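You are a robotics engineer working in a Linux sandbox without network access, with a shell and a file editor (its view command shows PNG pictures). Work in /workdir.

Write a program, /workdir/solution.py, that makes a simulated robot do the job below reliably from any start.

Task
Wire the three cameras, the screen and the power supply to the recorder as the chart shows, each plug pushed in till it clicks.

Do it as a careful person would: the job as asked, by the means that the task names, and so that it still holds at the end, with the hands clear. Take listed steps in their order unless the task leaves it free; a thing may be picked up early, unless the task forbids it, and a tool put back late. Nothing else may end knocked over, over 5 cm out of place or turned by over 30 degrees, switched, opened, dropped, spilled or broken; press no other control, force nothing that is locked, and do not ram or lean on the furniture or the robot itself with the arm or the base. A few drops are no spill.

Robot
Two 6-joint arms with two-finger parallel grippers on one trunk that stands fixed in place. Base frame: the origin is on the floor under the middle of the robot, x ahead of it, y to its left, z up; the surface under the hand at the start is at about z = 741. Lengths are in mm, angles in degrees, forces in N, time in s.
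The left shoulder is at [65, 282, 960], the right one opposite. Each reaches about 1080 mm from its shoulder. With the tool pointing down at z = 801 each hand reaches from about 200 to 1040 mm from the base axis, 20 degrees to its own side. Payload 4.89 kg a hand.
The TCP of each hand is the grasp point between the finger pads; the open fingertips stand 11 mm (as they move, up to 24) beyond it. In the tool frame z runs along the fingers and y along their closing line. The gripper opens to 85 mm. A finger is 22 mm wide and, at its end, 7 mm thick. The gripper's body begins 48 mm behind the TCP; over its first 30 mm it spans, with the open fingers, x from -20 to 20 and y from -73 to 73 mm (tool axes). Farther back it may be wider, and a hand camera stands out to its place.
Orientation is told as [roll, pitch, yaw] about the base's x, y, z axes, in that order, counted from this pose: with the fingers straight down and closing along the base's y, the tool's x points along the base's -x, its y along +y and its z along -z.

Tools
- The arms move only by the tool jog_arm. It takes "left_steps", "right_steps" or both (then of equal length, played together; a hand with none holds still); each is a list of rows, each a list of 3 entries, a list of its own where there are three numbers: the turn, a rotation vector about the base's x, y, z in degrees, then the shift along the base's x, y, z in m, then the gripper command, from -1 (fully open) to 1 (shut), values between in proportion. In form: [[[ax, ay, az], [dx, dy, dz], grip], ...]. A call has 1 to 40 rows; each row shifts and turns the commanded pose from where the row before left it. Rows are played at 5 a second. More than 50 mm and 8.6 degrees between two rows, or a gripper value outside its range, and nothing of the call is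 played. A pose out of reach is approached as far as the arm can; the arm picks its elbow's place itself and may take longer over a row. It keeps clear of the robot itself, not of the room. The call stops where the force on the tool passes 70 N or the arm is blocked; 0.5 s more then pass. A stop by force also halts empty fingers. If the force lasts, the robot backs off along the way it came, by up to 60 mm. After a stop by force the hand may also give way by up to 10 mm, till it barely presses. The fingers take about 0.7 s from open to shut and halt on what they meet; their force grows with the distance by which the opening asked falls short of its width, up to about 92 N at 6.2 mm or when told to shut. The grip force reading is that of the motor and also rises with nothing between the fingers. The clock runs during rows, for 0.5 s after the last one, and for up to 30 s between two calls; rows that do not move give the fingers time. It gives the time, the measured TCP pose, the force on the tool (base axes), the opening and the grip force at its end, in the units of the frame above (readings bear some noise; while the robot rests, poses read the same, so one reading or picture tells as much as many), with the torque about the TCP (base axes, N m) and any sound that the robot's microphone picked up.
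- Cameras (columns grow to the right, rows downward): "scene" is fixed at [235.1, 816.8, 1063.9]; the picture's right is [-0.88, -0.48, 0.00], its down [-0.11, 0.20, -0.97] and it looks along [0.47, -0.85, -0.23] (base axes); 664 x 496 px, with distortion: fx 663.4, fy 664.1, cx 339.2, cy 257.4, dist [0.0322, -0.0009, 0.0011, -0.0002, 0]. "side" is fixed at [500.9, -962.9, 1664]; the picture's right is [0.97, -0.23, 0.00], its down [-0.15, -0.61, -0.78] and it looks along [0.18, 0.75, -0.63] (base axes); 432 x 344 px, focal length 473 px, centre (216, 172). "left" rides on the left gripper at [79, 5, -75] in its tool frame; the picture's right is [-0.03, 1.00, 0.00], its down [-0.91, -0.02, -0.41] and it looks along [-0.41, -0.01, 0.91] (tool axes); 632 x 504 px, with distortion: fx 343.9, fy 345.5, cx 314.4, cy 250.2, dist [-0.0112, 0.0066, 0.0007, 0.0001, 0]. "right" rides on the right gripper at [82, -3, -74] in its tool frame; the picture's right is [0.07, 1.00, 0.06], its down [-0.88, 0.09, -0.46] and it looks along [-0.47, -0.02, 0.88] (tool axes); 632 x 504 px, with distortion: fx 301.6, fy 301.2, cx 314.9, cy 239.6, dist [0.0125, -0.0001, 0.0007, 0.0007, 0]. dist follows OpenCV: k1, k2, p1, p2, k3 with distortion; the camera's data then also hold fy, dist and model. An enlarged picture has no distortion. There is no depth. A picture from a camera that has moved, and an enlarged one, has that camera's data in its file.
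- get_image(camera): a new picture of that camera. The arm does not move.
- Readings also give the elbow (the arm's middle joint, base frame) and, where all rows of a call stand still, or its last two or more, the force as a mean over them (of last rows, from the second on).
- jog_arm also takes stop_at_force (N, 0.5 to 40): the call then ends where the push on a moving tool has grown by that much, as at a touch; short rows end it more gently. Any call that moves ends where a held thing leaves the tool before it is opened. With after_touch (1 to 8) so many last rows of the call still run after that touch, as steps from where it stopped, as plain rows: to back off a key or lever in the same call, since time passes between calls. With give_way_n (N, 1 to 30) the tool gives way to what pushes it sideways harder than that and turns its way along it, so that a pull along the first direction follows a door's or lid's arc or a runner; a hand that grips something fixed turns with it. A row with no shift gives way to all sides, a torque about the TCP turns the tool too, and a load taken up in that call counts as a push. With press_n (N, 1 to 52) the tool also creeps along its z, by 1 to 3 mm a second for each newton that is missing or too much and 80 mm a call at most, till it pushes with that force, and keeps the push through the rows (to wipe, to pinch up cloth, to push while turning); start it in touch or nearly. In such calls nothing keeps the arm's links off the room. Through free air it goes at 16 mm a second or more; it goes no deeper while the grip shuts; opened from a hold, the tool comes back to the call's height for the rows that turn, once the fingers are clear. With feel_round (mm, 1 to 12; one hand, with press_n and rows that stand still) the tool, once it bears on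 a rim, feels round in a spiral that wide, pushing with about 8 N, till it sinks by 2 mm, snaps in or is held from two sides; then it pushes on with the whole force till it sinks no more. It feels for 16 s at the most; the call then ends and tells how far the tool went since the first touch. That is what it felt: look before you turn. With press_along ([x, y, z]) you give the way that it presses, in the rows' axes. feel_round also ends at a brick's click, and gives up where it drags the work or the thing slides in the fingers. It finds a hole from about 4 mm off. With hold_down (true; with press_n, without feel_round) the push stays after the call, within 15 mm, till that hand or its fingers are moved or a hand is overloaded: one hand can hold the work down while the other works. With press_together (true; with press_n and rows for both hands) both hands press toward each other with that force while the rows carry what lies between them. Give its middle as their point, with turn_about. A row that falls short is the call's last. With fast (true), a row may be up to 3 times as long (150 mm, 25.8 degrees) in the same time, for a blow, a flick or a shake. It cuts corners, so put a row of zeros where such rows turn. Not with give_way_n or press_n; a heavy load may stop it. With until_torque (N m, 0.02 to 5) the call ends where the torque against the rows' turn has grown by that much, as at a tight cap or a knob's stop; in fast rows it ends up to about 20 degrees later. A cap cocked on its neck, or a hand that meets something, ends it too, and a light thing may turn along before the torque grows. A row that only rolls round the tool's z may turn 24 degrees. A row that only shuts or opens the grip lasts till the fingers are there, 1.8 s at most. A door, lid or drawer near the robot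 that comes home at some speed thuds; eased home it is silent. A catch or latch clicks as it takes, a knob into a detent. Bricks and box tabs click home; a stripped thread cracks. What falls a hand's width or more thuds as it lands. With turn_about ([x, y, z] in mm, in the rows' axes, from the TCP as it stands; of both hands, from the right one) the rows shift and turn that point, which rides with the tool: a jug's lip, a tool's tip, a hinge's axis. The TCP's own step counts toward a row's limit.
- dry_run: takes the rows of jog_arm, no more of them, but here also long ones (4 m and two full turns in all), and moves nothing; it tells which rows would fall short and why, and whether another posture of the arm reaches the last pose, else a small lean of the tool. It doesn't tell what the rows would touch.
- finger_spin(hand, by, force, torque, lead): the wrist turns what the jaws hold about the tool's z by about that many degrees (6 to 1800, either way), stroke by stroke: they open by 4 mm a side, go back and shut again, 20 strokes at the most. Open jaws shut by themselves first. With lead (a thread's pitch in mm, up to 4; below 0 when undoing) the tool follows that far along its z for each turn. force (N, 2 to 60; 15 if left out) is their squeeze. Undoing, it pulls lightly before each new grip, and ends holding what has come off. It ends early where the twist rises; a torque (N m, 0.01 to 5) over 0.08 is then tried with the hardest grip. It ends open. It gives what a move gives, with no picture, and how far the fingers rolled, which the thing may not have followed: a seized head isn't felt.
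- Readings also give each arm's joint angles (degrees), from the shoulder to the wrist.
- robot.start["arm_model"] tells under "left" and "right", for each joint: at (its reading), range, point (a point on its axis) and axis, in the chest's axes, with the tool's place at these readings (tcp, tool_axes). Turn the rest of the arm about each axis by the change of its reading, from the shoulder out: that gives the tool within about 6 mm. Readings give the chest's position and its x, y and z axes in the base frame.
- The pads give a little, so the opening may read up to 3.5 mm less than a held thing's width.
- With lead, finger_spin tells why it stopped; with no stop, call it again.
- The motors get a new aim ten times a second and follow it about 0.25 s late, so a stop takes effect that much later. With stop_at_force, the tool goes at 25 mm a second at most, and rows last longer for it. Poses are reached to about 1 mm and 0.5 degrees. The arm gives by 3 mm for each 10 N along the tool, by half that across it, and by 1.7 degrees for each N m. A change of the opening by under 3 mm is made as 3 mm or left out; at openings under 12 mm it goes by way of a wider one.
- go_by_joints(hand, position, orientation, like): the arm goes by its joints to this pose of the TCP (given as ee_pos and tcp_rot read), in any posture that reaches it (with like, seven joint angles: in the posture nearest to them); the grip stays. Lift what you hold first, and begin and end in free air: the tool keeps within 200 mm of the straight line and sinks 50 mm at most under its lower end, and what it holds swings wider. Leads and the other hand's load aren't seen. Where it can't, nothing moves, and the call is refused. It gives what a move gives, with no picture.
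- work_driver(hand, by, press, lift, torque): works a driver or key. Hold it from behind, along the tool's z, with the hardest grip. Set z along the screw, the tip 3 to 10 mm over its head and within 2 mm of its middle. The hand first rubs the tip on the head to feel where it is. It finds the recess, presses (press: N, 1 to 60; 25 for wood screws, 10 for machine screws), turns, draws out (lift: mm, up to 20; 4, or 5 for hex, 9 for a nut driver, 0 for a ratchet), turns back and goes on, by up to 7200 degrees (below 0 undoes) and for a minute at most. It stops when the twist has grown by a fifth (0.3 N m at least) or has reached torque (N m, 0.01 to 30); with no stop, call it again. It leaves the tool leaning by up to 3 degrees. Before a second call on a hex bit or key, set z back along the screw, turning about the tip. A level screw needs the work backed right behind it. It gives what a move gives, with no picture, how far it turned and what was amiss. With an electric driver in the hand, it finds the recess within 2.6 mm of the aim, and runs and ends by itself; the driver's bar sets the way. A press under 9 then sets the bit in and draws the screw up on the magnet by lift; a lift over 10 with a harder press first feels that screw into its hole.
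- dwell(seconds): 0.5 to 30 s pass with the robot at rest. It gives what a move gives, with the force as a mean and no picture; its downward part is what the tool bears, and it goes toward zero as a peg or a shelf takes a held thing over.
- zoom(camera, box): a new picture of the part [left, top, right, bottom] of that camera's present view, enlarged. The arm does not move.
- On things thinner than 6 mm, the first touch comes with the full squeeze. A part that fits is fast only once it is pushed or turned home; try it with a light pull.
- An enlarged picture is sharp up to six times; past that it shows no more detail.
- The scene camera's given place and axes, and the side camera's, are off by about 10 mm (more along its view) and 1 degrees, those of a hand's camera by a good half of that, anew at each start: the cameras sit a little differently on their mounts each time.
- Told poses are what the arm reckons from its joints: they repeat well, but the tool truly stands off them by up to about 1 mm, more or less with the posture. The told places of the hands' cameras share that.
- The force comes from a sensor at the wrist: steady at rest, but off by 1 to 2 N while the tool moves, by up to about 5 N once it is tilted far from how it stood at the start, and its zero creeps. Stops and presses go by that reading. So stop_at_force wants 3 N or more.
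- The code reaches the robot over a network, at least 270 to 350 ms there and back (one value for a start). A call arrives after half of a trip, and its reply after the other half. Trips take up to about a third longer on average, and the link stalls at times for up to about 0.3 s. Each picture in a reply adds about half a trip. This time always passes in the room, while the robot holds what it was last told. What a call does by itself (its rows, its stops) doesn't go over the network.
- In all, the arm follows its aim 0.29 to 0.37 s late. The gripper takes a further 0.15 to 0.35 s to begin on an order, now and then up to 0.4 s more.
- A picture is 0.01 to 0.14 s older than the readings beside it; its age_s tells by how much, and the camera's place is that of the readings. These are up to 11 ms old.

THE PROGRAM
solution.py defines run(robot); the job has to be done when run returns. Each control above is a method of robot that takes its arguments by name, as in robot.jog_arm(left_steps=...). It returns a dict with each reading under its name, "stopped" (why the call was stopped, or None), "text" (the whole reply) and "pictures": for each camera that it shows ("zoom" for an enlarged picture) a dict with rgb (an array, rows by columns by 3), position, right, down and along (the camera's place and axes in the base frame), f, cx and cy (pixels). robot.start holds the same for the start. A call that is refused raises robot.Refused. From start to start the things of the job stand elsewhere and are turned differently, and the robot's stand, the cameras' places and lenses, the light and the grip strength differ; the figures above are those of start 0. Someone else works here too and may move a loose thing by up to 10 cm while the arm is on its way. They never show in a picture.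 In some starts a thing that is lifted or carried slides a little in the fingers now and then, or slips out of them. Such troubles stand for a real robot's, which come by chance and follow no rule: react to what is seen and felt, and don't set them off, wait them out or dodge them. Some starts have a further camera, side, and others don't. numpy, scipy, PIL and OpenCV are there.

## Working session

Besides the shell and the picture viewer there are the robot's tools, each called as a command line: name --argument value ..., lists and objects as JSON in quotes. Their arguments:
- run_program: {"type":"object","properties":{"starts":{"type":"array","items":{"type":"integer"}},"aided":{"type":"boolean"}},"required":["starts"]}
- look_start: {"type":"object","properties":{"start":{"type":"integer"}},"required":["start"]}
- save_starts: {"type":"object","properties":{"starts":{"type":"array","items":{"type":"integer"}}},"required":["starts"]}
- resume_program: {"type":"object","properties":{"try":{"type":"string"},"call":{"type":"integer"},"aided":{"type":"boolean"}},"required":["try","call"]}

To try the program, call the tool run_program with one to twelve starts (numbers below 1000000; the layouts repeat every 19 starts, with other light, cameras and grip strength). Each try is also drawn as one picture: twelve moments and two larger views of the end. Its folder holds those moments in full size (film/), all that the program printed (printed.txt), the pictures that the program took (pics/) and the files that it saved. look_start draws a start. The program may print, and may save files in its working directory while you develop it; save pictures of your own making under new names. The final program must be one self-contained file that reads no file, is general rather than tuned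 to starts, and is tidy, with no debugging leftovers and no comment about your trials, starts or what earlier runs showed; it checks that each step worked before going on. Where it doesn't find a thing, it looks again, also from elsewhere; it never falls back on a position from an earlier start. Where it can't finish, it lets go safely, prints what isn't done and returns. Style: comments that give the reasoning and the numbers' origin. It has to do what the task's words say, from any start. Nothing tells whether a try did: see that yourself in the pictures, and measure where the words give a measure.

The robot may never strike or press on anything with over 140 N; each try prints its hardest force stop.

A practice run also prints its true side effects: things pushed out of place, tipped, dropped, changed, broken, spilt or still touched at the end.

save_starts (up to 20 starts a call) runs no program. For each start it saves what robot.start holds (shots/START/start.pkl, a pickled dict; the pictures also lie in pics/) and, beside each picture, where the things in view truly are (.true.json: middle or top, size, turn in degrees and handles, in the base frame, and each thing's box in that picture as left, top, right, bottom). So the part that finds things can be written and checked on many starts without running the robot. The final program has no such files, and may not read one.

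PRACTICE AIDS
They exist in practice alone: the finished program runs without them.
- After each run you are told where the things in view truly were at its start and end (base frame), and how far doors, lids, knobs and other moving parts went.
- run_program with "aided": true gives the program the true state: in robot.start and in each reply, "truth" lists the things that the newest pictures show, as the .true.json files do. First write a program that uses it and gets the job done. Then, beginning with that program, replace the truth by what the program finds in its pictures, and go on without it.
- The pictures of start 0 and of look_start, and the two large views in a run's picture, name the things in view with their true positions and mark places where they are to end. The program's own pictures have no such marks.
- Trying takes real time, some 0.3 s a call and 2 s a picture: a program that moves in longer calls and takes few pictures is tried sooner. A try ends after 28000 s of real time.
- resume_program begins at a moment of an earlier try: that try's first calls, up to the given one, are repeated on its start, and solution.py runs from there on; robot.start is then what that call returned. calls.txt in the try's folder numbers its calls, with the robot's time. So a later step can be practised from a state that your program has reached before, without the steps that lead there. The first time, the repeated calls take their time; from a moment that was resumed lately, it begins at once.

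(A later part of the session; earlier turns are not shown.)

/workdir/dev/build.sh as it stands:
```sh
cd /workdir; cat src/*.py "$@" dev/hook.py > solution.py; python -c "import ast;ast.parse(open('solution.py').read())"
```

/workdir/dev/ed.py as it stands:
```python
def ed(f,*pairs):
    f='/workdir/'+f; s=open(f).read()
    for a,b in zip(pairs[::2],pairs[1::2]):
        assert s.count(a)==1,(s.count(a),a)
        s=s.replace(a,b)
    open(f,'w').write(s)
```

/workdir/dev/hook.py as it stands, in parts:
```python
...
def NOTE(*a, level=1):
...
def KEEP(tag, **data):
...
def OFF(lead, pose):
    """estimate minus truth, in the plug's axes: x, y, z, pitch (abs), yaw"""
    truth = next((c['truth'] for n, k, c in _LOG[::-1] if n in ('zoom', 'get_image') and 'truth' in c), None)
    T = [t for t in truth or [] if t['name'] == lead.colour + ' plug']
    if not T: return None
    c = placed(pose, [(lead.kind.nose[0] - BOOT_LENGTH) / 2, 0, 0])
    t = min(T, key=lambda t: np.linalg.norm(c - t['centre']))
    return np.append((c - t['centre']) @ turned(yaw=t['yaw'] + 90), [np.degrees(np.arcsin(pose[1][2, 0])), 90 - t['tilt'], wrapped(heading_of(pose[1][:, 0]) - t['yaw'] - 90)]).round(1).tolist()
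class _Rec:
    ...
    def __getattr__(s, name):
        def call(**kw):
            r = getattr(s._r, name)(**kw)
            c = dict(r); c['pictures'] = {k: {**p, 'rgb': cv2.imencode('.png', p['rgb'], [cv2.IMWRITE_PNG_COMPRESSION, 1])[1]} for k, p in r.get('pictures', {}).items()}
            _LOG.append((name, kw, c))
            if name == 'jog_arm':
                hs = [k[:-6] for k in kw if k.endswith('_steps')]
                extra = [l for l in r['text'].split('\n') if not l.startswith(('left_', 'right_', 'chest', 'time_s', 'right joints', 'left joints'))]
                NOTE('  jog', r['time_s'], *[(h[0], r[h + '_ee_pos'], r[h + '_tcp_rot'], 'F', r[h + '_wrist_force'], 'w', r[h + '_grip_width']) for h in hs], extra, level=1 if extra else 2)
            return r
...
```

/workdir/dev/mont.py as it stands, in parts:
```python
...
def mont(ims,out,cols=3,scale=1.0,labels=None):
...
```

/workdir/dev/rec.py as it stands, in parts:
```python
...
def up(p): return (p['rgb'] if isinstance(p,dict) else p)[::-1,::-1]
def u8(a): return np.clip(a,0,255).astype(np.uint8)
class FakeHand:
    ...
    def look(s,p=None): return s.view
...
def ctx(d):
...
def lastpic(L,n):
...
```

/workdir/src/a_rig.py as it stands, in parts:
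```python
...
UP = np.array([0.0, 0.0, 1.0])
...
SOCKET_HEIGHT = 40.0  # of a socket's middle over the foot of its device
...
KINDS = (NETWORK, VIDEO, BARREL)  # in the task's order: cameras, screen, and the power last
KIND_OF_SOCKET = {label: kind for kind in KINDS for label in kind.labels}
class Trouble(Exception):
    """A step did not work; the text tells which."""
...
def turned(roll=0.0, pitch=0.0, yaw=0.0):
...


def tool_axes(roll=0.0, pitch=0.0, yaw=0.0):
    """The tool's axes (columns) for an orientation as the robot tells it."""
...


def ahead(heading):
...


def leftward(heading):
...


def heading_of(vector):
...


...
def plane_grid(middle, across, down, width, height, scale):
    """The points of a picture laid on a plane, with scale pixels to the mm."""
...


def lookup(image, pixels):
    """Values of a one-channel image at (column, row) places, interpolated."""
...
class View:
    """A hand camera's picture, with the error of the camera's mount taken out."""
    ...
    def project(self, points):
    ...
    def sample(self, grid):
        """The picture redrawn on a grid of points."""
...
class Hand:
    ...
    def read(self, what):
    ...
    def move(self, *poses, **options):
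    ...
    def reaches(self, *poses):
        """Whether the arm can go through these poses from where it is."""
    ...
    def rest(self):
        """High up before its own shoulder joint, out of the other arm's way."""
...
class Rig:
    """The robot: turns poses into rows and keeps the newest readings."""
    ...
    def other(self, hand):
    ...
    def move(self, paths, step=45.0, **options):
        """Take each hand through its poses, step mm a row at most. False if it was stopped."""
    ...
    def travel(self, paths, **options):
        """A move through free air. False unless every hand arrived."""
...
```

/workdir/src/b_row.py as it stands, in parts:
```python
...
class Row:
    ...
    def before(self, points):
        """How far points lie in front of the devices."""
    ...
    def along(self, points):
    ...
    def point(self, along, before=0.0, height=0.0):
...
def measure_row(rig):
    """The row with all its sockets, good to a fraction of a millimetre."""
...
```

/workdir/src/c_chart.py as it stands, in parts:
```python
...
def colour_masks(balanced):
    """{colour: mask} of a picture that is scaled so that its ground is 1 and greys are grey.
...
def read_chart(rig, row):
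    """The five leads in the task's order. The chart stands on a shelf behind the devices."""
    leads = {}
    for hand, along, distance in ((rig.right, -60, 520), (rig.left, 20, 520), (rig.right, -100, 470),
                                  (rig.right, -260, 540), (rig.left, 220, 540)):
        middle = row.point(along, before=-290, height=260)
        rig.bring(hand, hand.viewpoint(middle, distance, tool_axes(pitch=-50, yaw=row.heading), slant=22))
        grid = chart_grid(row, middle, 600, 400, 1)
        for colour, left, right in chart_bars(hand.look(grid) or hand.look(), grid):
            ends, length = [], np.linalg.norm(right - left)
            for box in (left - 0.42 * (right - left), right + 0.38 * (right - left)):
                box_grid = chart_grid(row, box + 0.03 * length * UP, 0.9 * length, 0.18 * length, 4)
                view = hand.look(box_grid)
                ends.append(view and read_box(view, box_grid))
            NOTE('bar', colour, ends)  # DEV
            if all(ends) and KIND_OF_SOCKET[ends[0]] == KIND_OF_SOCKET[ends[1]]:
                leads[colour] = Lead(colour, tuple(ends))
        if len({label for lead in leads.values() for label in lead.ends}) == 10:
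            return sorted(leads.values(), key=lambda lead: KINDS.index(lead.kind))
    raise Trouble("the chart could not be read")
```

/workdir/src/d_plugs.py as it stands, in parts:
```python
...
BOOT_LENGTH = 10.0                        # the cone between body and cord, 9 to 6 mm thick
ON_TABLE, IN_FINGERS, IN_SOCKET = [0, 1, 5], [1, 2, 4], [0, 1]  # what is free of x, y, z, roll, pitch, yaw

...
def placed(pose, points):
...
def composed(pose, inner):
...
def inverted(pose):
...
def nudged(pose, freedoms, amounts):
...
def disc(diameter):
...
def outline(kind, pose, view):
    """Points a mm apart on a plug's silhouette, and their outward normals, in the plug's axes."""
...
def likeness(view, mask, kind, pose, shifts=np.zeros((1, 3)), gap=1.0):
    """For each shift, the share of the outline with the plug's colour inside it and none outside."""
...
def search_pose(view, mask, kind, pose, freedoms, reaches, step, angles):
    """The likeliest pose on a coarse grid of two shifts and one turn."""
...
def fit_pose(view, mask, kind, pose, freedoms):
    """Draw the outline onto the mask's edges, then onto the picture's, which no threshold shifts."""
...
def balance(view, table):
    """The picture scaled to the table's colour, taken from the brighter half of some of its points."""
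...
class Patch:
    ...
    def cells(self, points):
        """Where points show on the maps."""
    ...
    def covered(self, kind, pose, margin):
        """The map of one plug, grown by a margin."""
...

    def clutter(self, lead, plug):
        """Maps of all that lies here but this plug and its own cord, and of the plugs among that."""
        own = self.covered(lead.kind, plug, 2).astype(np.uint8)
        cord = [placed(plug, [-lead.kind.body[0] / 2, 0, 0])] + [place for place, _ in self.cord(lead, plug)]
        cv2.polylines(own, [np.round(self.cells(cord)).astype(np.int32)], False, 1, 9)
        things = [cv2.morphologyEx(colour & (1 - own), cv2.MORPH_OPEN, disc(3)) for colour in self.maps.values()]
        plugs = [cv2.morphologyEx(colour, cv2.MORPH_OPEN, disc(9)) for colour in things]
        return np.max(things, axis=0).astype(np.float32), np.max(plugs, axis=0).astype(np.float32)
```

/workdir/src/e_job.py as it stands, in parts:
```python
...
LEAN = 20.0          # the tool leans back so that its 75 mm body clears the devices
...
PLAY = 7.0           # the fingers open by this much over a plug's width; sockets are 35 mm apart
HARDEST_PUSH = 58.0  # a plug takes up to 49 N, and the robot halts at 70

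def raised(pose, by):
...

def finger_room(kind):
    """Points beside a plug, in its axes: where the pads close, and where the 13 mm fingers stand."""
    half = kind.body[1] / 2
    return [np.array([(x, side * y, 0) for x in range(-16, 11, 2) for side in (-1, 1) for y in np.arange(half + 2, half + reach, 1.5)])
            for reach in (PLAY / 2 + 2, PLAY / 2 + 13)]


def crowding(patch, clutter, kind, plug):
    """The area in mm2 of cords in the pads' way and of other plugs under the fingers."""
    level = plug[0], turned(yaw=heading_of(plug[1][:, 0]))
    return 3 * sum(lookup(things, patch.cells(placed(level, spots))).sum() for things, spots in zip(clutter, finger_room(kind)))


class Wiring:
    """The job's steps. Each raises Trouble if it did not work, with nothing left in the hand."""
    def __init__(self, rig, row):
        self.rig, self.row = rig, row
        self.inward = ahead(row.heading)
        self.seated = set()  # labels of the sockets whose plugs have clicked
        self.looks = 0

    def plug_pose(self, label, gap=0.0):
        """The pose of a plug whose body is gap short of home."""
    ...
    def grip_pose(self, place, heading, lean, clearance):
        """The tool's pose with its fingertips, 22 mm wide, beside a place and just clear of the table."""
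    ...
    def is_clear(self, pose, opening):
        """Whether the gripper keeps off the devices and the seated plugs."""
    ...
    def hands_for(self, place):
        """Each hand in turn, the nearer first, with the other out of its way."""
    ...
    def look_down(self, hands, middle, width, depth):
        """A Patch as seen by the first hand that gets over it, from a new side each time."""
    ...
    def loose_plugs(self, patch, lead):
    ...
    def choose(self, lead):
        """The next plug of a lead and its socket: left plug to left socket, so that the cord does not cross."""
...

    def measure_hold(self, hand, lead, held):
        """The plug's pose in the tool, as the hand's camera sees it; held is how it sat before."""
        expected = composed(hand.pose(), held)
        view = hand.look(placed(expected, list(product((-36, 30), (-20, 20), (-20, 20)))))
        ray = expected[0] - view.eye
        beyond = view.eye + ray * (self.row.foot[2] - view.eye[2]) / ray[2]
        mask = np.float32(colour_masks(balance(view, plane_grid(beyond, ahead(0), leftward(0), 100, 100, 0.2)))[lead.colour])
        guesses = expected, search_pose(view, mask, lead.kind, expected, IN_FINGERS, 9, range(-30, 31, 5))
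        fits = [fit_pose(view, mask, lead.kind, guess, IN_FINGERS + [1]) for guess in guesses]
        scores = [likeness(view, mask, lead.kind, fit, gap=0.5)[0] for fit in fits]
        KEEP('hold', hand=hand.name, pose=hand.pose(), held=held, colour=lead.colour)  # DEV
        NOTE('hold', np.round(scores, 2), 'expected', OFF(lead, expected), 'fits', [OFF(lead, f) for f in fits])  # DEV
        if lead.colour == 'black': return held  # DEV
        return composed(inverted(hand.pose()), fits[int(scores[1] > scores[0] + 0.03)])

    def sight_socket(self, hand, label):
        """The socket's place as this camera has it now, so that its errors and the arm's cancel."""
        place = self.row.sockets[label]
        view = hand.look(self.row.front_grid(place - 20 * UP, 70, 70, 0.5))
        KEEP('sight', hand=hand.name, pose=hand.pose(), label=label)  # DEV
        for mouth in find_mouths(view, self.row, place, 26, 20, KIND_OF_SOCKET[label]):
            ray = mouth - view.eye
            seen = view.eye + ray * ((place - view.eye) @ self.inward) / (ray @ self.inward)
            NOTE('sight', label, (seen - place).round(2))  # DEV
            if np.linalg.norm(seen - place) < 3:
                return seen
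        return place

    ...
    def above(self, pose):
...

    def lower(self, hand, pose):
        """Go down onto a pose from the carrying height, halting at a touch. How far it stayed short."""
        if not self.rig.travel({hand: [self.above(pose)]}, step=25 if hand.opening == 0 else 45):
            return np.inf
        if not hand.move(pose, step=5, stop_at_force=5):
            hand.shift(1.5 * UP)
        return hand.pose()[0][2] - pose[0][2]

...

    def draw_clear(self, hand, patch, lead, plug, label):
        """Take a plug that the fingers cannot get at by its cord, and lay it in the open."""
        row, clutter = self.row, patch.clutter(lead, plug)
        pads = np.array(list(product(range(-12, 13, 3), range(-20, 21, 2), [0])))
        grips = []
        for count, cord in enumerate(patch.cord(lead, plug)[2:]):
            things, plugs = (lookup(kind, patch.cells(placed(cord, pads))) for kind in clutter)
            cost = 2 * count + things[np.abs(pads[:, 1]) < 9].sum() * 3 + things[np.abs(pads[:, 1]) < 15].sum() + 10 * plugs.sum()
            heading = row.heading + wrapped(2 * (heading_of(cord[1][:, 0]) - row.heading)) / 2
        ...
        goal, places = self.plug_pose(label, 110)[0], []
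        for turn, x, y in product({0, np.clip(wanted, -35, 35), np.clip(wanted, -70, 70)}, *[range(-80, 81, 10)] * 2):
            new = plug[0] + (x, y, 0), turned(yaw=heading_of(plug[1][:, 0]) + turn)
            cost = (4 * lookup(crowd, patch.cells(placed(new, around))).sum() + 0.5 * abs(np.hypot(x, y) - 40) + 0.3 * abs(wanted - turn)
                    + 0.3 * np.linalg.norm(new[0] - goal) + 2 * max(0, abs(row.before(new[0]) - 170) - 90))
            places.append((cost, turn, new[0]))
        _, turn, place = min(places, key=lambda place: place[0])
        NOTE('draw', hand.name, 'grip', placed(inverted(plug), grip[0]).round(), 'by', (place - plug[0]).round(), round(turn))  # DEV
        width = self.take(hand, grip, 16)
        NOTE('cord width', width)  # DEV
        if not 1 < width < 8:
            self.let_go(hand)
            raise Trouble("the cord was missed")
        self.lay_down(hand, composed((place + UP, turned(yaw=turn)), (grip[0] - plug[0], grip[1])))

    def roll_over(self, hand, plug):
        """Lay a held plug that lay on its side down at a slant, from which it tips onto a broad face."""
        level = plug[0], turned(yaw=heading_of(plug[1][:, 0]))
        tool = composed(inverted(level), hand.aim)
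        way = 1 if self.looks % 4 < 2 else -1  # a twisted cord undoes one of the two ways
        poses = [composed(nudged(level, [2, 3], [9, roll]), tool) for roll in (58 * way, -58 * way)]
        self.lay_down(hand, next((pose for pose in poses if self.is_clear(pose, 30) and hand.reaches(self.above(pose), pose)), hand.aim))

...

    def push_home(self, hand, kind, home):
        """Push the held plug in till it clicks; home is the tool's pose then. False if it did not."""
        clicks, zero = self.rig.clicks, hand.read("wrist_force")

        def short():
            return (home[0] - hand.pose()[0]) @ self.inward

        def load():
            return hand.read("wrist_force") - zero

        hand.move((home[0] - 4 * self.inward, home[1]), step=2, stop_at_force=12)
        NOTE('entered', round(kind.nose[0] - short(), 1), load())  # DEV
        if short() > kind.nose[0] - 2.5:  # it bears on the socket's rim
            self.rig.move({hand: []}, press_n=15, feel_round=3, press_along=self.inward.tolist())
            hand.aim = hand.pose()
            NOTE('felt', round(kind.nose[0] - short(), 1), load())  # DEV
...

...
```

```bash
cd /workdir && cat > dev/vp.py <<'E'
# view patches: run n1 n2 ... (the last patch at or before each call number)
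exec(open('/workdir/dev/rec.py').read())
ims=[];lab=[];cur=None
for a in sys.argv[1:]:
    if '_' in a: S,L,K,r,row=ctx(a); cur=a; continue
    n,tag,x=[k for k in K if k[1] in('patch','hold','sight') and k[0]<=int(a)][-1]
    v=View(lastpic(L,n)[0],r[x['hand']])
    if tag=='patch':
        m,w,d=x['args']; ims.append(u8(v.sample(plane_grid(row.point(row.along(m),row.before(m),7),-leftward(row.heading),-ahead(row.heading),d*1.25,d,320/d))))
    else: ims.append(cv2.resize(up(v.rgb),(400,320),interpolation=cv2.INTER_AREA))
    lab.append(f'{cur[9:]}:{n}')
mont(ims,'/workdir/v/a.png',4,1,lab)
E
python dev/vp.py 009_start12 350 367 385 628 009_start3 343 427 704 569
```

```text
(no output)
```

View /workdir/v/a.png

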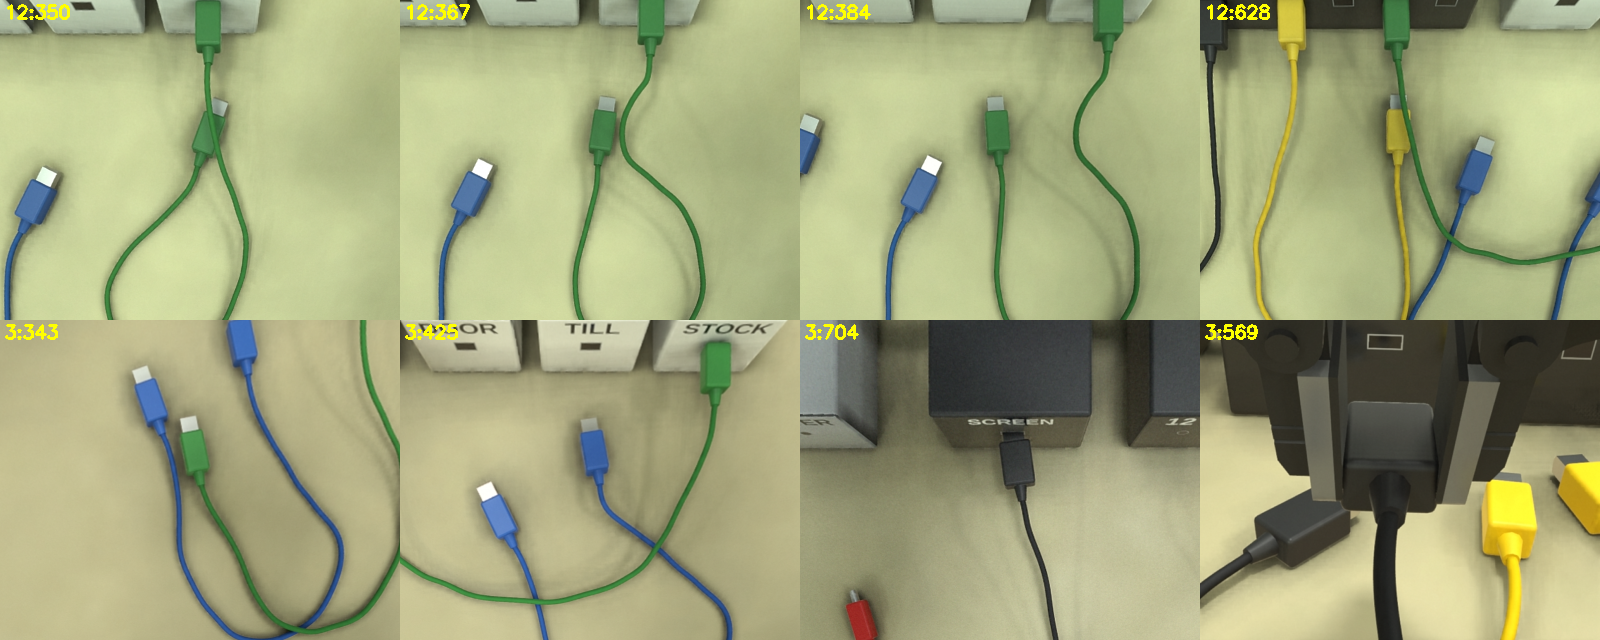

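```bash
cd /workdir && cat > /tmp/e.py <<'E'
import sys,re; sys.path.insert(0,'dev')
from ed import ed
def between(f,a,b,new):
    f='/workdir/'+f; s=open(f).read(); i=s.index(a); j=s.index(b,i) if b else len(s)
    open(f,'w').write(s[:i]+new+s[j:])
between('src/d_plugs.py','    def clutter(self','','''    def clutter(self, lead, plug):
        """Maps of all that lies here but this plug and its own cord, and of the plugs among that."""
        own = self.covered(lead.kind, plug, 2).astype(np.uint8)
        cord = [placed(plug, [-lead.kind.body[0] / 2, 0, 0])] + [place for place, _ in self.cord(lead, plug)]
        cv2.polylines(own, [np.round(self.cells(cord)).astype(np.int32)], False, 1, 9)
        maps = {**self.maps, lead.colour: self.maps[lead.colour] * (1 - own)}
        # The plug's metal nose and the shade at its foot may look black.
        maps["black"] = maps["black"] * (1 - own) * ~self.covered(lead.kind, nudged(plug, 0, lead.kind.nose[0]), 1)
        things = [cv2.morphologyEx(each, cv2.MORPH_OPEN, disc(3)) for each in maps.values()]
        plugs = [cv2.morphologyEx(each, cv2.MORPH_OPEN, disc(9)) for each in maps.values()]
        return np.max(things, axis=0).astype(np.float32), np.max(plugs, axis=0).astype(np.float32)
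''')
ed('src/d_plugs.py','ON_TABLE, IN_FINGERS, IN_SOCKET = [0, 1, 5], [1, 2, 4], [0, 1]','ON_TABLE, IN_FINGERS = [0, 1, 5], [1, 2, 4]')
J='src/e_job.py'
between(J,'def finger_room','def crowding','''def finger_room(kind):
    """Points round a plug, in its axes: where no cord may lie, and where no other plug may."""
    spots = np.array(list(product(range(-24, 27, 2), np.arange(-30, 30.1, 1.5), [0])))
    aside = np.abs(spots[:, 1]) - kind.body[1] / 2 - PLAY / 2
    gripped = np.abs(spots[:, 0] + 3) <= 13
    # A cord along the plug's back would be caught between the fingers too. They are 13 mm thick.
    return spots[gripped & (aside < 2) | (np.abs(spots[:, 1]) < 5)], spots[gripped & (aside < 13)]


''')
between(J,'    def measure_hold','    def sight_socket','''    def plug_in_socket(self, lead, label):
        """The pose of the plug that sticks in a socket, however deep; None if two looks show none."""
        halfway = self.plug_pose(label, 5)
        for _ in range(2):
            patch = self.look_down(self.hands_for(halfway[0]), halfway[0] - 25 * self.inward, 200, 160)
            seen = patch.view, patch.masks[lead.colour], lead.kind
            pose = fit_pose(*seen, search_pose(*seen, halfway, ON_TABLE, (6, 3), 1.0, range(-9, 10, 3)), ON_TABLE)
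            NOTE('in socket', label, round(float(likeness(*seen, pose)[0]), 2), placed(inverted(self.plug_pose(label)), pose[0]).round(1))  # DEV
            if likeness(*seen, pose)[0] > 0.3:  # half of a black plug's outline is lost against its device
                return pose
        return None

    def measure_hold(self, hand, lead, held):
        """The plug's pose in the tool, as the hand's camera sees it; held is how it lay on the table.

        A plug may have lain tilted or have slid since. From behind, its front and rear edges tell
        its height and pitch, though not how far it sticks out. None if it is too far askew to push.
        """
        expected = composed(hand.pose(), held)
        view = hand.look(placed(expected, list(product((-36, 30), (-20, 20), (-20, 20)))))
        below = placed(expected, [list(product(range(-36, -21, 2), range(-20, 21, 2), [-18]))])
        masks = colour_masks(balance(view, below))
        seen = view, np.float32(masks[lead.colour]), lead.kind
        pose = fit_pose(*seen, search_pose(*seen, expected, IN_FINGERS, (0, 9), 1.0, range(-30, 31, 3)), IN_FINGERS)
        KEEP('hold', hand=hand.name, pose=hand.pose(), held=held, colour=lead.colour)  # DEV
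        points, normals = outline(lead.kind, pose, view)
        rear = (points + normals)[(normals[:, 2] < -0.6) & (np.abs(points[:, 1]) > 3)]
        hidden = lookup(np.float32(np.any(list(masks.values()), axis=0)), view.project(placed(pose, rear)))
        shift, turn = composed(inverted(expected), pose)
        pitch = -np.degrees(np.arcsin(turn[2, 0]))
        NOTE('hold', round(float(likeness(*seen, pose)[0]), 2), 'hidden', hidden.mean().round(2), shift.round(1), pitch.round(1), 'expected', OFF(lead, expected), 'fit', OFF(lead, pose))  # DEV
        if np.sum(hidden < 0.5) < 3:  # a cord hangs before the rear edge
            return held
        return nudged(held, [2, 4], [shift[2], pitch]) if -3 < shift[2] < 6 and -10 < pitch < 16 else None

''')
between(J,'    def lower(self','    def draw_clear','''    def carry(self, hand, *poses):
        """Move gently; False where the cord snags or the load slips out."""
        return hand.move(*poses, step=15, stop_at_force=12)

    def lower(self, hand, pose):
        """Go down onto a pose, halting at a touch. How far it stayed short."""
        if not hand.move(pose, step=5, stop_at_force=5):
            hand.shift(1.5 * UP)
        return hand.pose()[0][2] - pose[0][2]

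    def let_go(self, hand):
        """Open just enough and draw the fingers out, up and away from the devices."""
        if hand.opening <= CORD_GRIP:
            hand.grip(max(float(hand.read("grip_width")) + PLAY, 14))
        rise = max(self.above(hand.aim)[0][2] - hand.aim[0][2], 30)
        hand.shift(rise * UP - 5 * self.inward, step=15, stop_at_force=25)

    def take(self, hand, pose, opening, shut):
        """Close the fingers at a pose. The width of what they hold."""
        hand.opening = opening
        if not self.rig.travel({hand: [raised(self.above(pose), 50), self.above(pose)]}):
            raise Trouble("the arm did not get there")
        if self.lower(hand, pose) > 6.5:  # a finger may stand on a cord, but on nothing taller
            self.let_go(hand)
            raise Trouble("something is in the fingers' way")
        hand.grip(shut)
        return float(hand.read("grip_width"))

    def lay_down(self, hand, pose, lift):
        """Carry the load lift above a pose and set it down there, or where it snags."""
        height = max(pose[0][2] + lift, hand.aim[0][2])
        self.carry(hand, *(raised(each, height - each[0][2]) for each in (hand.aim, pose)))
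        if hand.read("grip_width") > 1:
            self.lower(hand, raised(hand.aim, pose[0][2] - hand.aim[0][2]))
        self.let_go(hand)

''')
between(J,'        width = self.take(hand, grip, 16)','    def roll_over','''        self.take(hand, grip, 16, CORD_GRIP)
        NOTE('cord width', hand.read('grip_width'), hand.read('grasp_force'))  # DEV
        self.lay_down(hand, composed((place + UP, turned(yaw=turn)), (grip[0] - plug[0], grip[1])), lift=22)

''')
ed(J,'''hand.reaches(self.above(pose), pose)), hand.aim))''','''hand.reaches(self.above(pose), pose)), hand.aim), lift=30)''',
'HARDEST_PUSH = 58.0','CORD_GRIP = 2.5      # the opening that holds a 4.5 mm cord with some 30 N\nHARDEST_PUSH = 58.0')
between(J,'    def push_home','','''    def push_home(self, hand, label, held):
        """Push the held plug into the socket before it till it clicks. False if it did not."""
        kind = KIND_OF_SOCKET[label]
        tip = placed(held, [kind.body[0] / 2 + kind.nose[0], 0, 0])
        clicks, zero = self.rig.clicks, hand.read("wrist_force")
        mouth = self.sight_socket(hand, label)

        def beyond():
            return placed(hand.pose(), tip) - mouth

        # Each stage starts from the tip's measured place, which takes out the arm's lag of a mm or so.
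        for depth in (-10, -3, 5.5):
            NOTE('stage', (beyond() @ turned(yaw=self.row.heading)).round(1), level=1 if depth > 0 else 2)  # DEV
            if depth > beyond() @ self.inward and not hand.shift(depth * self.inward - beyond(), step=3, stop_at_force=14):
                break
        NOTE('entered', (beyond() @ turned(yaw=self.row.heading)).round(1), hand.read("wrist_force") - zero)  # DEV
        if hand.read("grip_width") < 5:
            return False
        if beyond() @ self.inward < 2:  # not past its chamfer: it bears on the socket's rim
            hand.move(press_n=12, feel_round=4, press_along=self.inward.tolist())
            hand.aim = hand.pose()
            NOTE('felt', (beyond() @ turned(yaw=self.row.heading)).round(1), hand.read("wrist_force") - zero)  # DEV
        for _ in range(18):
            load = hand.read("wrist_force") - zero
            push = -load @ self.inward
            NOTE('push', round(beyond() @ self.inward, 1), round(push), self.rig.clicks - clicks, level=2)  # DEV
            # The arm gives 0.3 mm for each N: a step adds 7 N at most, and eases what presses sideways.
            if push > (22 if self.rig.clicks > clicks else HARDEST_PUSH - 6) or hand.read("grip_width") < 5:
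                break
            hand.shift(2 * self.inward + 0.05 * (load + push * self.inward))
        NOTE('pushed', (beyond() @ turned(yaw=self.row.heading)).round(1), load, 'click', self.rig.clicks - clicks)  # DEV
        hand.shift(min((hand.pose()[0] - hand.aim[0]) @ self.inward + 0.5, 0) * self.inward)
        return self.rig.clicks > clicks

    def insert(self, hand, lead, label, held):
        """Carry the held plug to its socket and seat it. False if it did not click."""
        kind = lead.kind

        def tool_at(gap, pitch=0.0):
            return composed(nudged(self.plug_pose(label, gap), 4, pitch), inverted(held))

        # Nose down and 90 mm back, the plug shows against the bare table.
        if not self.carry(hand, self.above(hand.aim), self.above(tool_at(90, pitch=15))):
            return False
        held = self.measure_hold(hand, lead, held)
        if held is None or not self.is_clear(tool_at(3), kind.body[1]):
            return False
        before = tool_at(kind.nose[0] + 22)  # from here the mouth shows over the plug's nose
        if not self.carry(hand, self.above(before), before):
            return False
        if self.push_home(hand, label, held):
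            return True
        hand.shift(((before[0] - hand.aim[0]) @ self.inward) * self.inward, step=4, stop_at_force=40)
        if (hand.pose()[0] - before[0]) @ self.inward > 15:
            self.let_go(hand)
            raise Trouble(f"the plug is stuck in {label}")
        return False

    def hand_for(self, label, place):
        """The hand on a place's side, if it can push a plug into the socket, or else the other."""
        pushing = raised(self.grip_pose(self.row.sockets[label], self.row.heading, LEAN, 0), SOCKET_HEIGHT)
        for hand in self.hands_for(place):
            if hand.reaches(pushing):
                return hand
        raise Trouble(f"{label} is out of reach")

    def take_plug(self, hand, kind, plug, grip):
        """Grip a plug hard. Its pose in the tool, where the pads centre and square it."""
        width = self.take(hand, grip, kind.body[1] + PLAY, 0)
        NOTE('width', width, 'short', (hand.pose()[0] - grip[0]).round(1))  # DEV
        if not kind.body[2] - 2 < width < kind.body[1] + 1.5:
            self.let_go(hand)
            raise Trouble("the fingers did not close on the plug")
        return placed(inverted(hand.pose()), plug[0]) * (1, 0, 1), tool_axes(pitch=-LEAN).T

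    def plug_grip(self, plug, clearance):
        """Fingertips 3 mm behind the body's middle stay 8 mm off the device when the plug is home."""
        return self.grip_pose(placed(plug, [-3, 0, 0]), heading_of(plug[1][:, 0]), LEAN, clearance)

    def inspect(self, lead, label):
        """Look at a socket, and push home a plug that sticks in it without being seated."""
        plug = self.plug_in_socket(lead, label)
        self.doubtful.discard(label)
        if plug is None:
            self.seated.discard(label)
            return
        # A seated body is 1 mm off the front, and the catch takes over the last 3 mm.
        gap = (self.plug_pose(label)[0] - plug[0]) @ self.inward
        if gap > 2.5 or label not in self.seated:
            self.seated.discard(label)
            self.doubtful.add(label)
            hand, plug = self.hand_for(label, plug[0]), self.plug_pose(label, gap)
            held = self.take_plug(hand, lead.kind, plug, self.plug_grip(plug, SOCKET_HEIGHT - lead.kind.body[2] / 2))
            clicked = self.push_home(hand, label, held)
            self.let_go(hand)
            if not clicked and gap > 2.5:
                raise Trouble(f"the plug in {label} does not go home")
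            self.seated.add(label)
            self.doubtful.discard(label)

    def advance(self, lead, fussy):
        """Seat one more plug of a lead, or else make it easier to take. If not fussy, cords beside it do not matter."""
        for label in self.doubtful.intersection(lead.ends):
            return self.inspect(lead, label)
        kind, (surveyed, label) = lead.kind, self.choose(lead)
        hand = self.hand_for(label, surveyed[0] + self.row.sockets[label])
        patch = self.look_down(self.hands_for(hand.side * leftward(0)), placed(surveyed, [-20, 0, 0]), 300, 240)
        # Two views agree only on a plug that lies on the table and has not been moved between them.
        plug = next((plug for plug in self.loose_plugs(patch, lead) if np.linalg.norm(plug[0] - surveyed[0]) < 5), None)
        if plug is None:
            raise Trouble("the plug is not where it was seen")
        hand = next(self.hands_for(hand.side * leftward(0)))
        grip = self.plug_grip(plug, clearance=1.2)
        crowded = fussy and crowding(patch, patch.clutter(lead, plug), kind, plug) > 10
        NOTE('==', lead.colour, label, hand.name, plug[0].round(), round(heading_of(plug[1][:, 0])), 'off', OFF(lead, plug), 'crowd', round(crowding(patch, patch.clutter(lead, plug), kind, plug)), 'clear', self.is_clear(grip, kind.body[1] + PLAY))  # DEV
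        if crowded or not self.is_clear(grip, kind.body[1] + PLAY) or not hand.reaches(self.above(grip), grip):
            return self.draw_clear(patch, lead, plug, label)
        held = self.take_plug(hand, kind, plug, grip)
        if not kind.round and hand.read("grip_width") < np.mean(kind.body[1:]):
            return self.roll_over(hand, plug)
        self.doubtful.add(label)
        if not self.insert(hand, lead, label, held):
            self.lay_down(hand, grip, lift=self.above(grip)[0][2] - grip[0][2])
            raise Trouble(f"the plug did not go into {label}")
        self.let_go(hand)
        self.seated.add(label)
        self.doubtful.discard(label)

    def connect(self, lead):
        """Work on a lead till both its plugs are seated, or five steps in a row have seated none."""
        setbacks = 0
        while setbacks < 5 and not (self.seated - self.doubtful).issuperset(lead.ends):
            count = len(self.seated - self.doubtful)
            try:
                self.advance(lead, fussy=setbacks % 3 < 2)
            except Trouble as trouble:
                print(f"{lead.colour} lead: {trouble}")
                NOTE('TROUBLE', trouble)  # DEV
            setbacks = 0 if len(self.seated - self.doubtful) > count else setbacks + 1

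    def wire(self, leads):
        """Connect the leads, then check every socket; repeat while something is left. The sockets that are."""
        labels = {label for lead in leads for label in lead.ends}
        for _ in range(3):
            for lead in leads:
                self.connect(lead)
            clicks, self.doubtful = self.rig.clicks, set(labels)
            for lead in leads:
                self.connect(lead)
            if self.seated - self.doubtful == labels and self.rig.clicks == clicks:
                break
        return labels - (self.seated - self.doubtful)


def run(robot):
    rig = Rig(robot)
    row = measure_row(rig)
    KEEP('row', foot=row.foot, heading=row.heading, sockets=row.sockets, left=rig.left.mount_error, right=rig.right.mount_error)  # DEV
    # In the task's order, and the shorter spans first: a long one hangs across its neighbours' plugs.
    leads = sorted(read_chart(rig, row), key=lambda lead: (
        KINDS.index(lead.kind), np.linalg.norm(row.sockets[lead.ends[0]] - row.sockets[lead.ends[1]])))
    undone = Wiring(rig, row).wire(leads)
    rig.travel({hand: [hand.rest()] for hand in rig.hands})
    print("not plugged in: " + ", ".join(sorted(undone)) if undone else "all ten plugs are seated")
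''')
ed(J,'def draw_clear(self, hand, patch','def draw_clear(self, patch',
'''        self.seated = set()  # labels of the sockets whose plugs have clicked
''','''        self.seated = set()    # labels of the sockets whose plugs have clicked
        self.doubtful = set()  # those that have to be looked at
''')
ed('src/c_chart.py','return sorted(leads.values(), key=lambda lead: KINDS.index(lead.kind))','return list(leads.values())',"The five leads in the task's order. The chart","The five leads. The chart")
open('dev/ed.py','a').write('''def between(f,a,b,new):
    f='/workdir/'+f; s=open(f).read(); assert s.count(a)==1,(s.count(a),a); i=s.index(a); j=s.index(b,i) if b else len(s)
    open(f,'w').write(s[:i]+new+s[j:])
''')
ed('dev/hook.py',"'right joints', 'left joints'))]","'right joints', 'left joints', 'stops so far', 'hardest press'))]\n                extra = [l.replace('the force on the tool changed by as much as was asked', 'guard').split('; the commanded')[0] for l in extra]",
"level=1 if extra else 2","level=1 if extra and extra != ['heard: snap'] else 2",
"(c - t['centre']) @ turned(yaw=t['yaw'] + 90)","(c - t['centre']) @ pose[1]")
E
python /tmp/e.py && sh dev/build.sh
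```

```text
(no output)
```

run_program --starts '[2,4,6,9,14,16]' --aided true

```text
start 2: the program ran to its end; ended at 683 s after 457 calls; force stops 0; side effects: none; picture: runs/010_start2/film.png
truly, at the start (base frame, mm): red lead middle [686.0, 263.0, 737.0]; red plug middle [818.0, 215.0, 741.0], turned -130.0 degrees; red plug middle [757.0, 163.0, 741.0], turned -119.0 degrees; black lead middle [669.0, 24.0, 739.0]; black plug middle [748.0, 117.0, 741.0], turned -64.0 degrees; black plug middle [816.0, 43.0, 741.0], turned -79.0 degrees; yellow lead middle [661.0, -96.0, 740.0]; yellow plug middle [788.0, -55.0, 742.0], turned -88.0 degrees; yellow plug middle [788.0, -118.0, 742.0], turned -71.0 degrees; blue lead middle [617.0, -342.0, 738.0]; blue plug middle [681.0, -234.0, 742.0], turned -17.0 degrees; blue plug middle [765.0, -329.0, 742.0], turned -68.0 degrees; green lead middle [652.0, -449.0, 738.0]; green plug middle [756.0, -421.0, 742.0], turned -120.0 degrees; green plug middle [797.0, -508.0, 742.0], turned -97.0 degrees
truly, at the end (base frame, mm): red lead middle [759.0, 174.0, 752.0]; red plug middle [877.0, 297.0, 774.0], turned -92.0 degrees; red plug middle [870.0, 42.0, 774.0], turned -92.0 degrees; black lead middle [757.0, 43.0, 753.0]; black plug middle [873.0, 156.0, 774.0], turned -91.0 degrees; black plug middle [868.0, -7.0, 774.0], turned -92.0 degrees; yellow lead middle [745.0, -132.0, 754.0]; yellow plug middle [868.0, -61.0, 774.0], turned -91.0 degrees; yellow plug middle [863.0, -248.0, 774.0], turned -92.0 degrees; blue lead middle [777.0, -208.0, 760.0]; blue plug middle [865.0, -166.0, 774.0], turned -91.0 degrees; blue plug middle [860.0, -333.0, 774.0], turned -92.0 degrees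; green lead middle [758.0, -279.0, 760.0]; green plug middle [866.0, -131.0, 774.0], turned -91.0 degrees; green plug middle [857.0, -418.0, 774.0], turned -92.0 degrees
all ten plugs are seated
real 911 cpu 40

start 4: the program ran to its end; ended at 923 s after 638 calls; force stops 0; side effects: none; picture: runs/010_start4/film.png
truly, at the start (base frame, mm): red lead middle [631.0, 381.0, 751.0]; red plug middle [756.0, 453.0, 755.0], turned -85.0 degrees; red plug middle [761.0, 326.0, 755.0], turned -86.0 degrees; black lead middle [606.0, 202.0, 753.0]; black plug middle [693.0, 241.0, 755.0], turned -94.0 degrees; black plug middle [766.0, 180.0, 755.0], turned -101.0 degrees; yellow lead middle [604.0, 135.0, 752.0]; yellow plug middle [743.0, 131.0, 756.0], turned -116.0 degrees; yellow plug middle [703.0, 64.0, 756.0], turned -77.0 degrees; blue lead middle [534.0, -134.0, 751.0]; blue plug middle [657.0, -77.0, 756.0], turned -68.0 degrees; blue plug middle [649.0, -104.0, 756.0], turned -58.0 degrees; green lead middle [668.0, -326.0, 752.0]; green plug middle [788.0, -226.0, 756.0], turned -38.0 degrees; green plug middle [749.0, -288.0, 756.0], turned -48.0 degrees
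truly, at the end (base frame, mm): red lead middle [664.0, 366.0, 766.0]; red plug middle [776.0, 493.0, 788.0], turned -89.0 degrees; red plug middle [782.0, 238.0, 789.0], turned -89.0 degrees; black lead middle [658.0, 267.0, 766.0]; black plug middle [779.0, 353.0, 788.0], turned -89.0 degrees; black plug middle [783.0, 190.0, 788.0], turned -89.0 degrees; yellow lead middle [666.0, 53.0, 766.0]; yellow plug middle [787.0, 135.0, 789.0], turned -89.0 degrees; yellow plug middle [791.0, -52.0, 788.0], turned -89.0 degrees; blue lead middle [667.0, -58.0, 764.0]; blue plug middle [789.0, 30.0, 788.0], turned -88.0 degrees; blue plug middle [793.0, -137.0, 788.0], turned -89.0 degrees; green lead middle [680.0, -82.0, 769.0]; green plug middle [788.0, 65.0, 788.0], turned -89.0 degrees; green plug middle [795.0, -222.0, 788.0], turned -90.0 degrees
all ten plugs are seated
real 1204 cpu 74

start 6: the program ran to its end; ended at 797 s after 509 calls; force stops 0; side effects: none; picture: runs/010_start6/film.png
truly, at the start (base frame, mm): red lead middle [510.0, 342.0, 738.0]; red plug middle [631.0, 395.0, 742.0], turned -81.0 degrees; red plug middle [639.0, 274.0, 742.0], turned -118.0 degrees; black lead middle [626.0, 230.0, 739.0]; black plug middle [765.0, 181.0, 742.0], turned -122.0 degrees; black plug middle [677.0, 122.0, 742.0], turned -151.0 degrees; yellow lead middle [612.0, 61.0, 740.0]; yellow plug middle [742.0, 63.0, 743.0], turned -102.0 degrees; yellow plug middle [734.0, 40.0, 743.0], turned -87.0 degrees; blue lead middle [608.0, -61.0, 739.0]; blue plug middle [728.0, 12.0, 743.0], turned -82.0 degrees; blue plug middle [742.0, -155.0, 743.0], turned -117.0 degrees; green lead middle [576.0, -300.0, 739.0]; green plug middle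 [711.0, -227.0, 743.0], turned -78.0 degrees; green plug middle [688.0, -319.0, 743.0], turned -56.0 degrees
truly, at the end (base frame, mm): red lead middle [681.0, 289.0, 754.0]; red plug middle [799.0, 412.0, 776.0], turned -92.0 degrees; red plug middle [792.0, 157.0, 776.0], turned -92.0 degrees; black lead middle [670.0, 196.0, 752.0]; black plug middle [795.0, 272.0, 776.0], turned -92.0 degrees; black plug middle [790.0, 109.0, 776.0], turned -92.0 degrees; yellow lead middle [666.0, -36.0, 751.0]; yellow plug middle [791.0, 54.0, 776.0], turned -91.0 degrees; yellow plug middle [785.0, -132.0, 776.0], turned -92.0 degrees; blue lead middle [660.0, -125.0, 753.0]; blue plug middle [788.0, -51.0, 776.0], turned -91.0 degrees; blue plug middle [783.0, -217.0, 776.0], turned -92.0 degrees; green lead middle [673.0, -155.0, 754.0]; green plug middle [788.0, -16.0, 776.0], turned -92.0 degrees; green plug middle [780.0, -302.0, 775.0], turned -93.0 degrees
yellow lead: something is in the fingers' way
all ten plugs are seated
real 1021 cpu 45

start 9: the program ran to its end; ended at 1723 s after 949 calls; force stops 0; side effects: none; picture: runs/010_start9/film.png
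truly, at the start (base frame, mm): red lead middle [699.0, 248.0, 752.0]; red plug middle [833.0, 283.0, 755.0], turned -86.0 degrees; red plug middle [782.0, 304.0, 754.0], turned -46.0 degrees; black lead middle [698.0, 75.0, 750.0]; black plug middle [782.0, 103.0, 754.0], turned -108.0 degrees; black plug middle [848.0, 90.0, 754.0], turned -62.0 degrees; yellow lead middle [673.0, -58.0, 752.0]; yellow plug middle [812.0, -7.0, 755.0], turned -80.0 degrees; yellow plug middle [777.0, -36.0, 755.0], turned -57.0 degrees; blue lead middle [649.0, -173.0, 750.0]; blue plug middle [778.0, -140.0, 755.0], turned -78.0 degrees; blue plug middle [771.0, -165.0, 755.0], turned -78.0 degrees; green lead middle [683.0, -290.0, 751.0]; green plug middle [819.0, -330.0, 755.0], turned -124.0 degrees; green plug middle [764.0, -385.0, 755.0], turned -119.0 degrees
truly, at the end (base frame, mm): red lead middle [781.0, 410.0, 767.0]; red plug middle [835.0, 314.0, 760.0], turned -156.0 degrees; red plug middle [884.0, 378.0, 787.0], turned -93.0 degrees; black lead middle [771.0, 147.0, 769.0]; black plug middle [864.0, 75.0, 787.0], turned -94.0 degrees; black plug middle [874.0, 238.0, 788.0], turned -94.0 degrees; yellow lead middle [732.0, -62.0, 766.0]; yellow plug middle [862.0, 20.0, 787.0], turned -94.0 degrees; yellow plug middle [851.0, -166.0, 788.0], turned -94.0 degrees; blue lead middle [726.0, -157.0, 764.0]; blue plug middle [856.0, -84.0, 787.0], turned -93.0 degrees; blue plug middle [845.0, -251.0, 787.0], turned -94.0 degrees; green lead middle [737.0, -188.0, 770.0]; green plug middle [858.0, -49.0, 787.0], turned -94.0 degrees; green plug middle [840.0, -336.0, 788.0], turned -94.0 degrees
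yellow lead: something is in the fingers' way
yellow lead: something is in the fingers' way
yellow lead: something is in the fingers' way
red lead: the plug did not go into 12 V
red lead: the plug did not go into 12 V
red lead: the plug did not go into 12 V
red lead: the plug did not go into 12 V
red lead: the plug did not go into 12 V
red lead: the plug did not go into 12 V
red lead: the plug did not go into 12 V
red lead: the plug did not go into 12 V
red lead: the plug did not go into 12 V
red lead: the plug did not go into 12 V
red lead: the plug did not go into 12 V
red lead: the plug did not go into 12 V
red lead: the plug did not go into 12 V
red lead: the plug did not go into 12 V
red lead: the plug did not go into 12 V
not plugged in: 12 V
real 2190 cpu 83

start 14: the program ran to its end; ended at 888 s after 580 calls; force stops 0; side effects: none; picture: runs/010_start14/film.png
truly, at the start (base frame, mm): red lead middle [621.0, 319.0, 743.0]; red plug middle [789.0, 324.0, 747.0], turned -97.0 degrees; red plug middle [684.0, 231.0, 747.0], turned -135.0 degrees; black lead middle [559.0, 116.0, 744.0]; black plug middle [696.0, 123.0, 747.0], turned -101.0 degrees; black plug middle [668.0, 69.0, 747.0], turned -97.0 degrees; yellow lead middle [569.0, -8.0, 745.0]; yellow plug middle [695.0, -55.0, 748.0], turned -119.0 degrees; yellow plug middle [659.0, -102.0, 748.0], turned -125.0 degrees; blue lead middle [521.0, -191.0, 743.0]; blue plug middle [640.0, -210.0, 748.0], turned -146.0 degrees; blue plug middle [612.0, -316.0, 748.0], turned -132.0 degrees; green lead middle [546.0, -368.0, 743.0]; green plug middle [660.0, -354.0, 748.0], turned -98.0 degrees; green plug middle [684.0, -413.0, 748.0], turned -107.0 degrees
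truly, at the end (base frame, mm): red lead middle [643.0, 135.0, 757.0]; red plug middle [768.0, 255.0, 780.0], turned -95.0 degrees; red plug middle [744.0, 1.0, 780.0], turned -96.0 degrees; black lead middle [630.0, 25.0, 756.0]; black plug middle [755.0, 115.0, 780.0], turned -95.0 degrees; black plug middle [740.0, -47.0, 780.0], turned -95.0 degrees; yellow lead middle [614.0, -156.0, 757.0]; yellow plug middle [736.0, -102.0, 780.0], turned -96.0 degrees; yellow plug middle [719.0, -288.0, 780.0], turned -96.0 degrees; blue lead middle [596.0, -279.0, 754.0]; blue plug middle [727.0, -206.0, 780.0], turned -95.0 degrees; blue plug middle [710.0, -372.0, 780.0], turned -98.0 degrees; green lead middle [606.0, -308.0, 758.0]; green plug middle [730.0, -172.0, 780.0], turned -95.0 degrees; green plug middle [703.0, -457.0, 780.0], turned -96.0 degrees
solution.py:1003: RuntimeWarning: Mean of empty slice.
  NOTE('hold', round(float(likeness(*seen, pose)[0]), 2), 'hidden', hidden.mean().round(2), shift.round(1), pitch.round(1), 'expected', OFF(lead, expected), 'fit', OFF(lead, pose))  # DEV
  ret = ret.dtype.type(ret / rcount)
green lead: something is in the fingers' way
all ten plugs are seated
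real 1236 cpu 50

start 16: the program ran to its end; ended at 992 s after 657 calls; force stops 0; side effects: none; picture: runs/010_start16/film.png
truly, at the start (base frame, mm): red lead middle [589.0, 229.0, 744.0]; red plug middle [634.0, 307.0, 746.0], turned -97.0 degrees; red plug middle [753.0, 255.0, 746.0], turned -93.0 degrees; black lead middle [544.0, 127.0, 742.0]; black plug middle [681.0, 172.0, 746.0], turned -98.0 degrees; black plug middle [660.0, 68.0, 746.0], turned -111.0 degrees; yellow lead middle [571.0, -81.0, 743.0]; yellow plug middle [664.0, -19.0, 747.0], turned -32.0 degrees; yellow plug middle [705.0, -145.0, 747.0], turned -102.0 degrees; blue lead middle [468.0, -155.0, 746.0]; blue plug middle [556.0, -154.0, 747.0], turned -129.0 degrees; blue plug middle [607.0, -152.0, 749.0], turned -122.0 degrees; green lead middle [546.0, -279.0, 743.0]; green plug middle [695.0, -335.0, 747.0], turned -127.0 degrees; green plug middle [600.0, -337.0, 747.0], turned -68.0 degrees
truly, at the end (base frame, mm): red lead middle [652.0, 219.0, 757.0]; red plug middle [777.0, 345.0, 780.0], turned -94.0 degrees; red plug middle [756.0, 91.0, 780.0], turned -95.0 degrees; black lead middle [635.0, 122.0, 755.0]; black plug middle [765.0, 206.0, 779.0], turned -94.0 degrees; black plug middle [752.0, 43.0, 780.0], turned -95.0 degrees; yellow lead middle [622.0, -81.0, 756.0]; yellow plug middle [750.0, -12.0, 780.0], turned -94.0 degrees; yellow plug middle [735.0, -198.0, 780.0], turned -95.0 degrees; blue lead middle [613.0, -211.0, 756.0]; blue plug middle [741.0, -116.0, 780.0], turned -94.0 degrees; blue plug middle [728.0, -282.0, 780.0], turned -95.0 degrees; green lead middle [622.0, -209.0, 761.0]; green plug middle [744.0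, -81.0, 780.0], turned -94.0 degrees; green plug middle [721.0, -367.0, 780.0], turned -96.0 degrees
blue lead: the plug did not go into 4
blue lead: something is in the fingers' way
blue lead: something is in the fingers' way
blue lead: something is in the fingers' way
blue lead: something is in the fingers' way
all ten plugs are seated
real 1300 cpu 62
```

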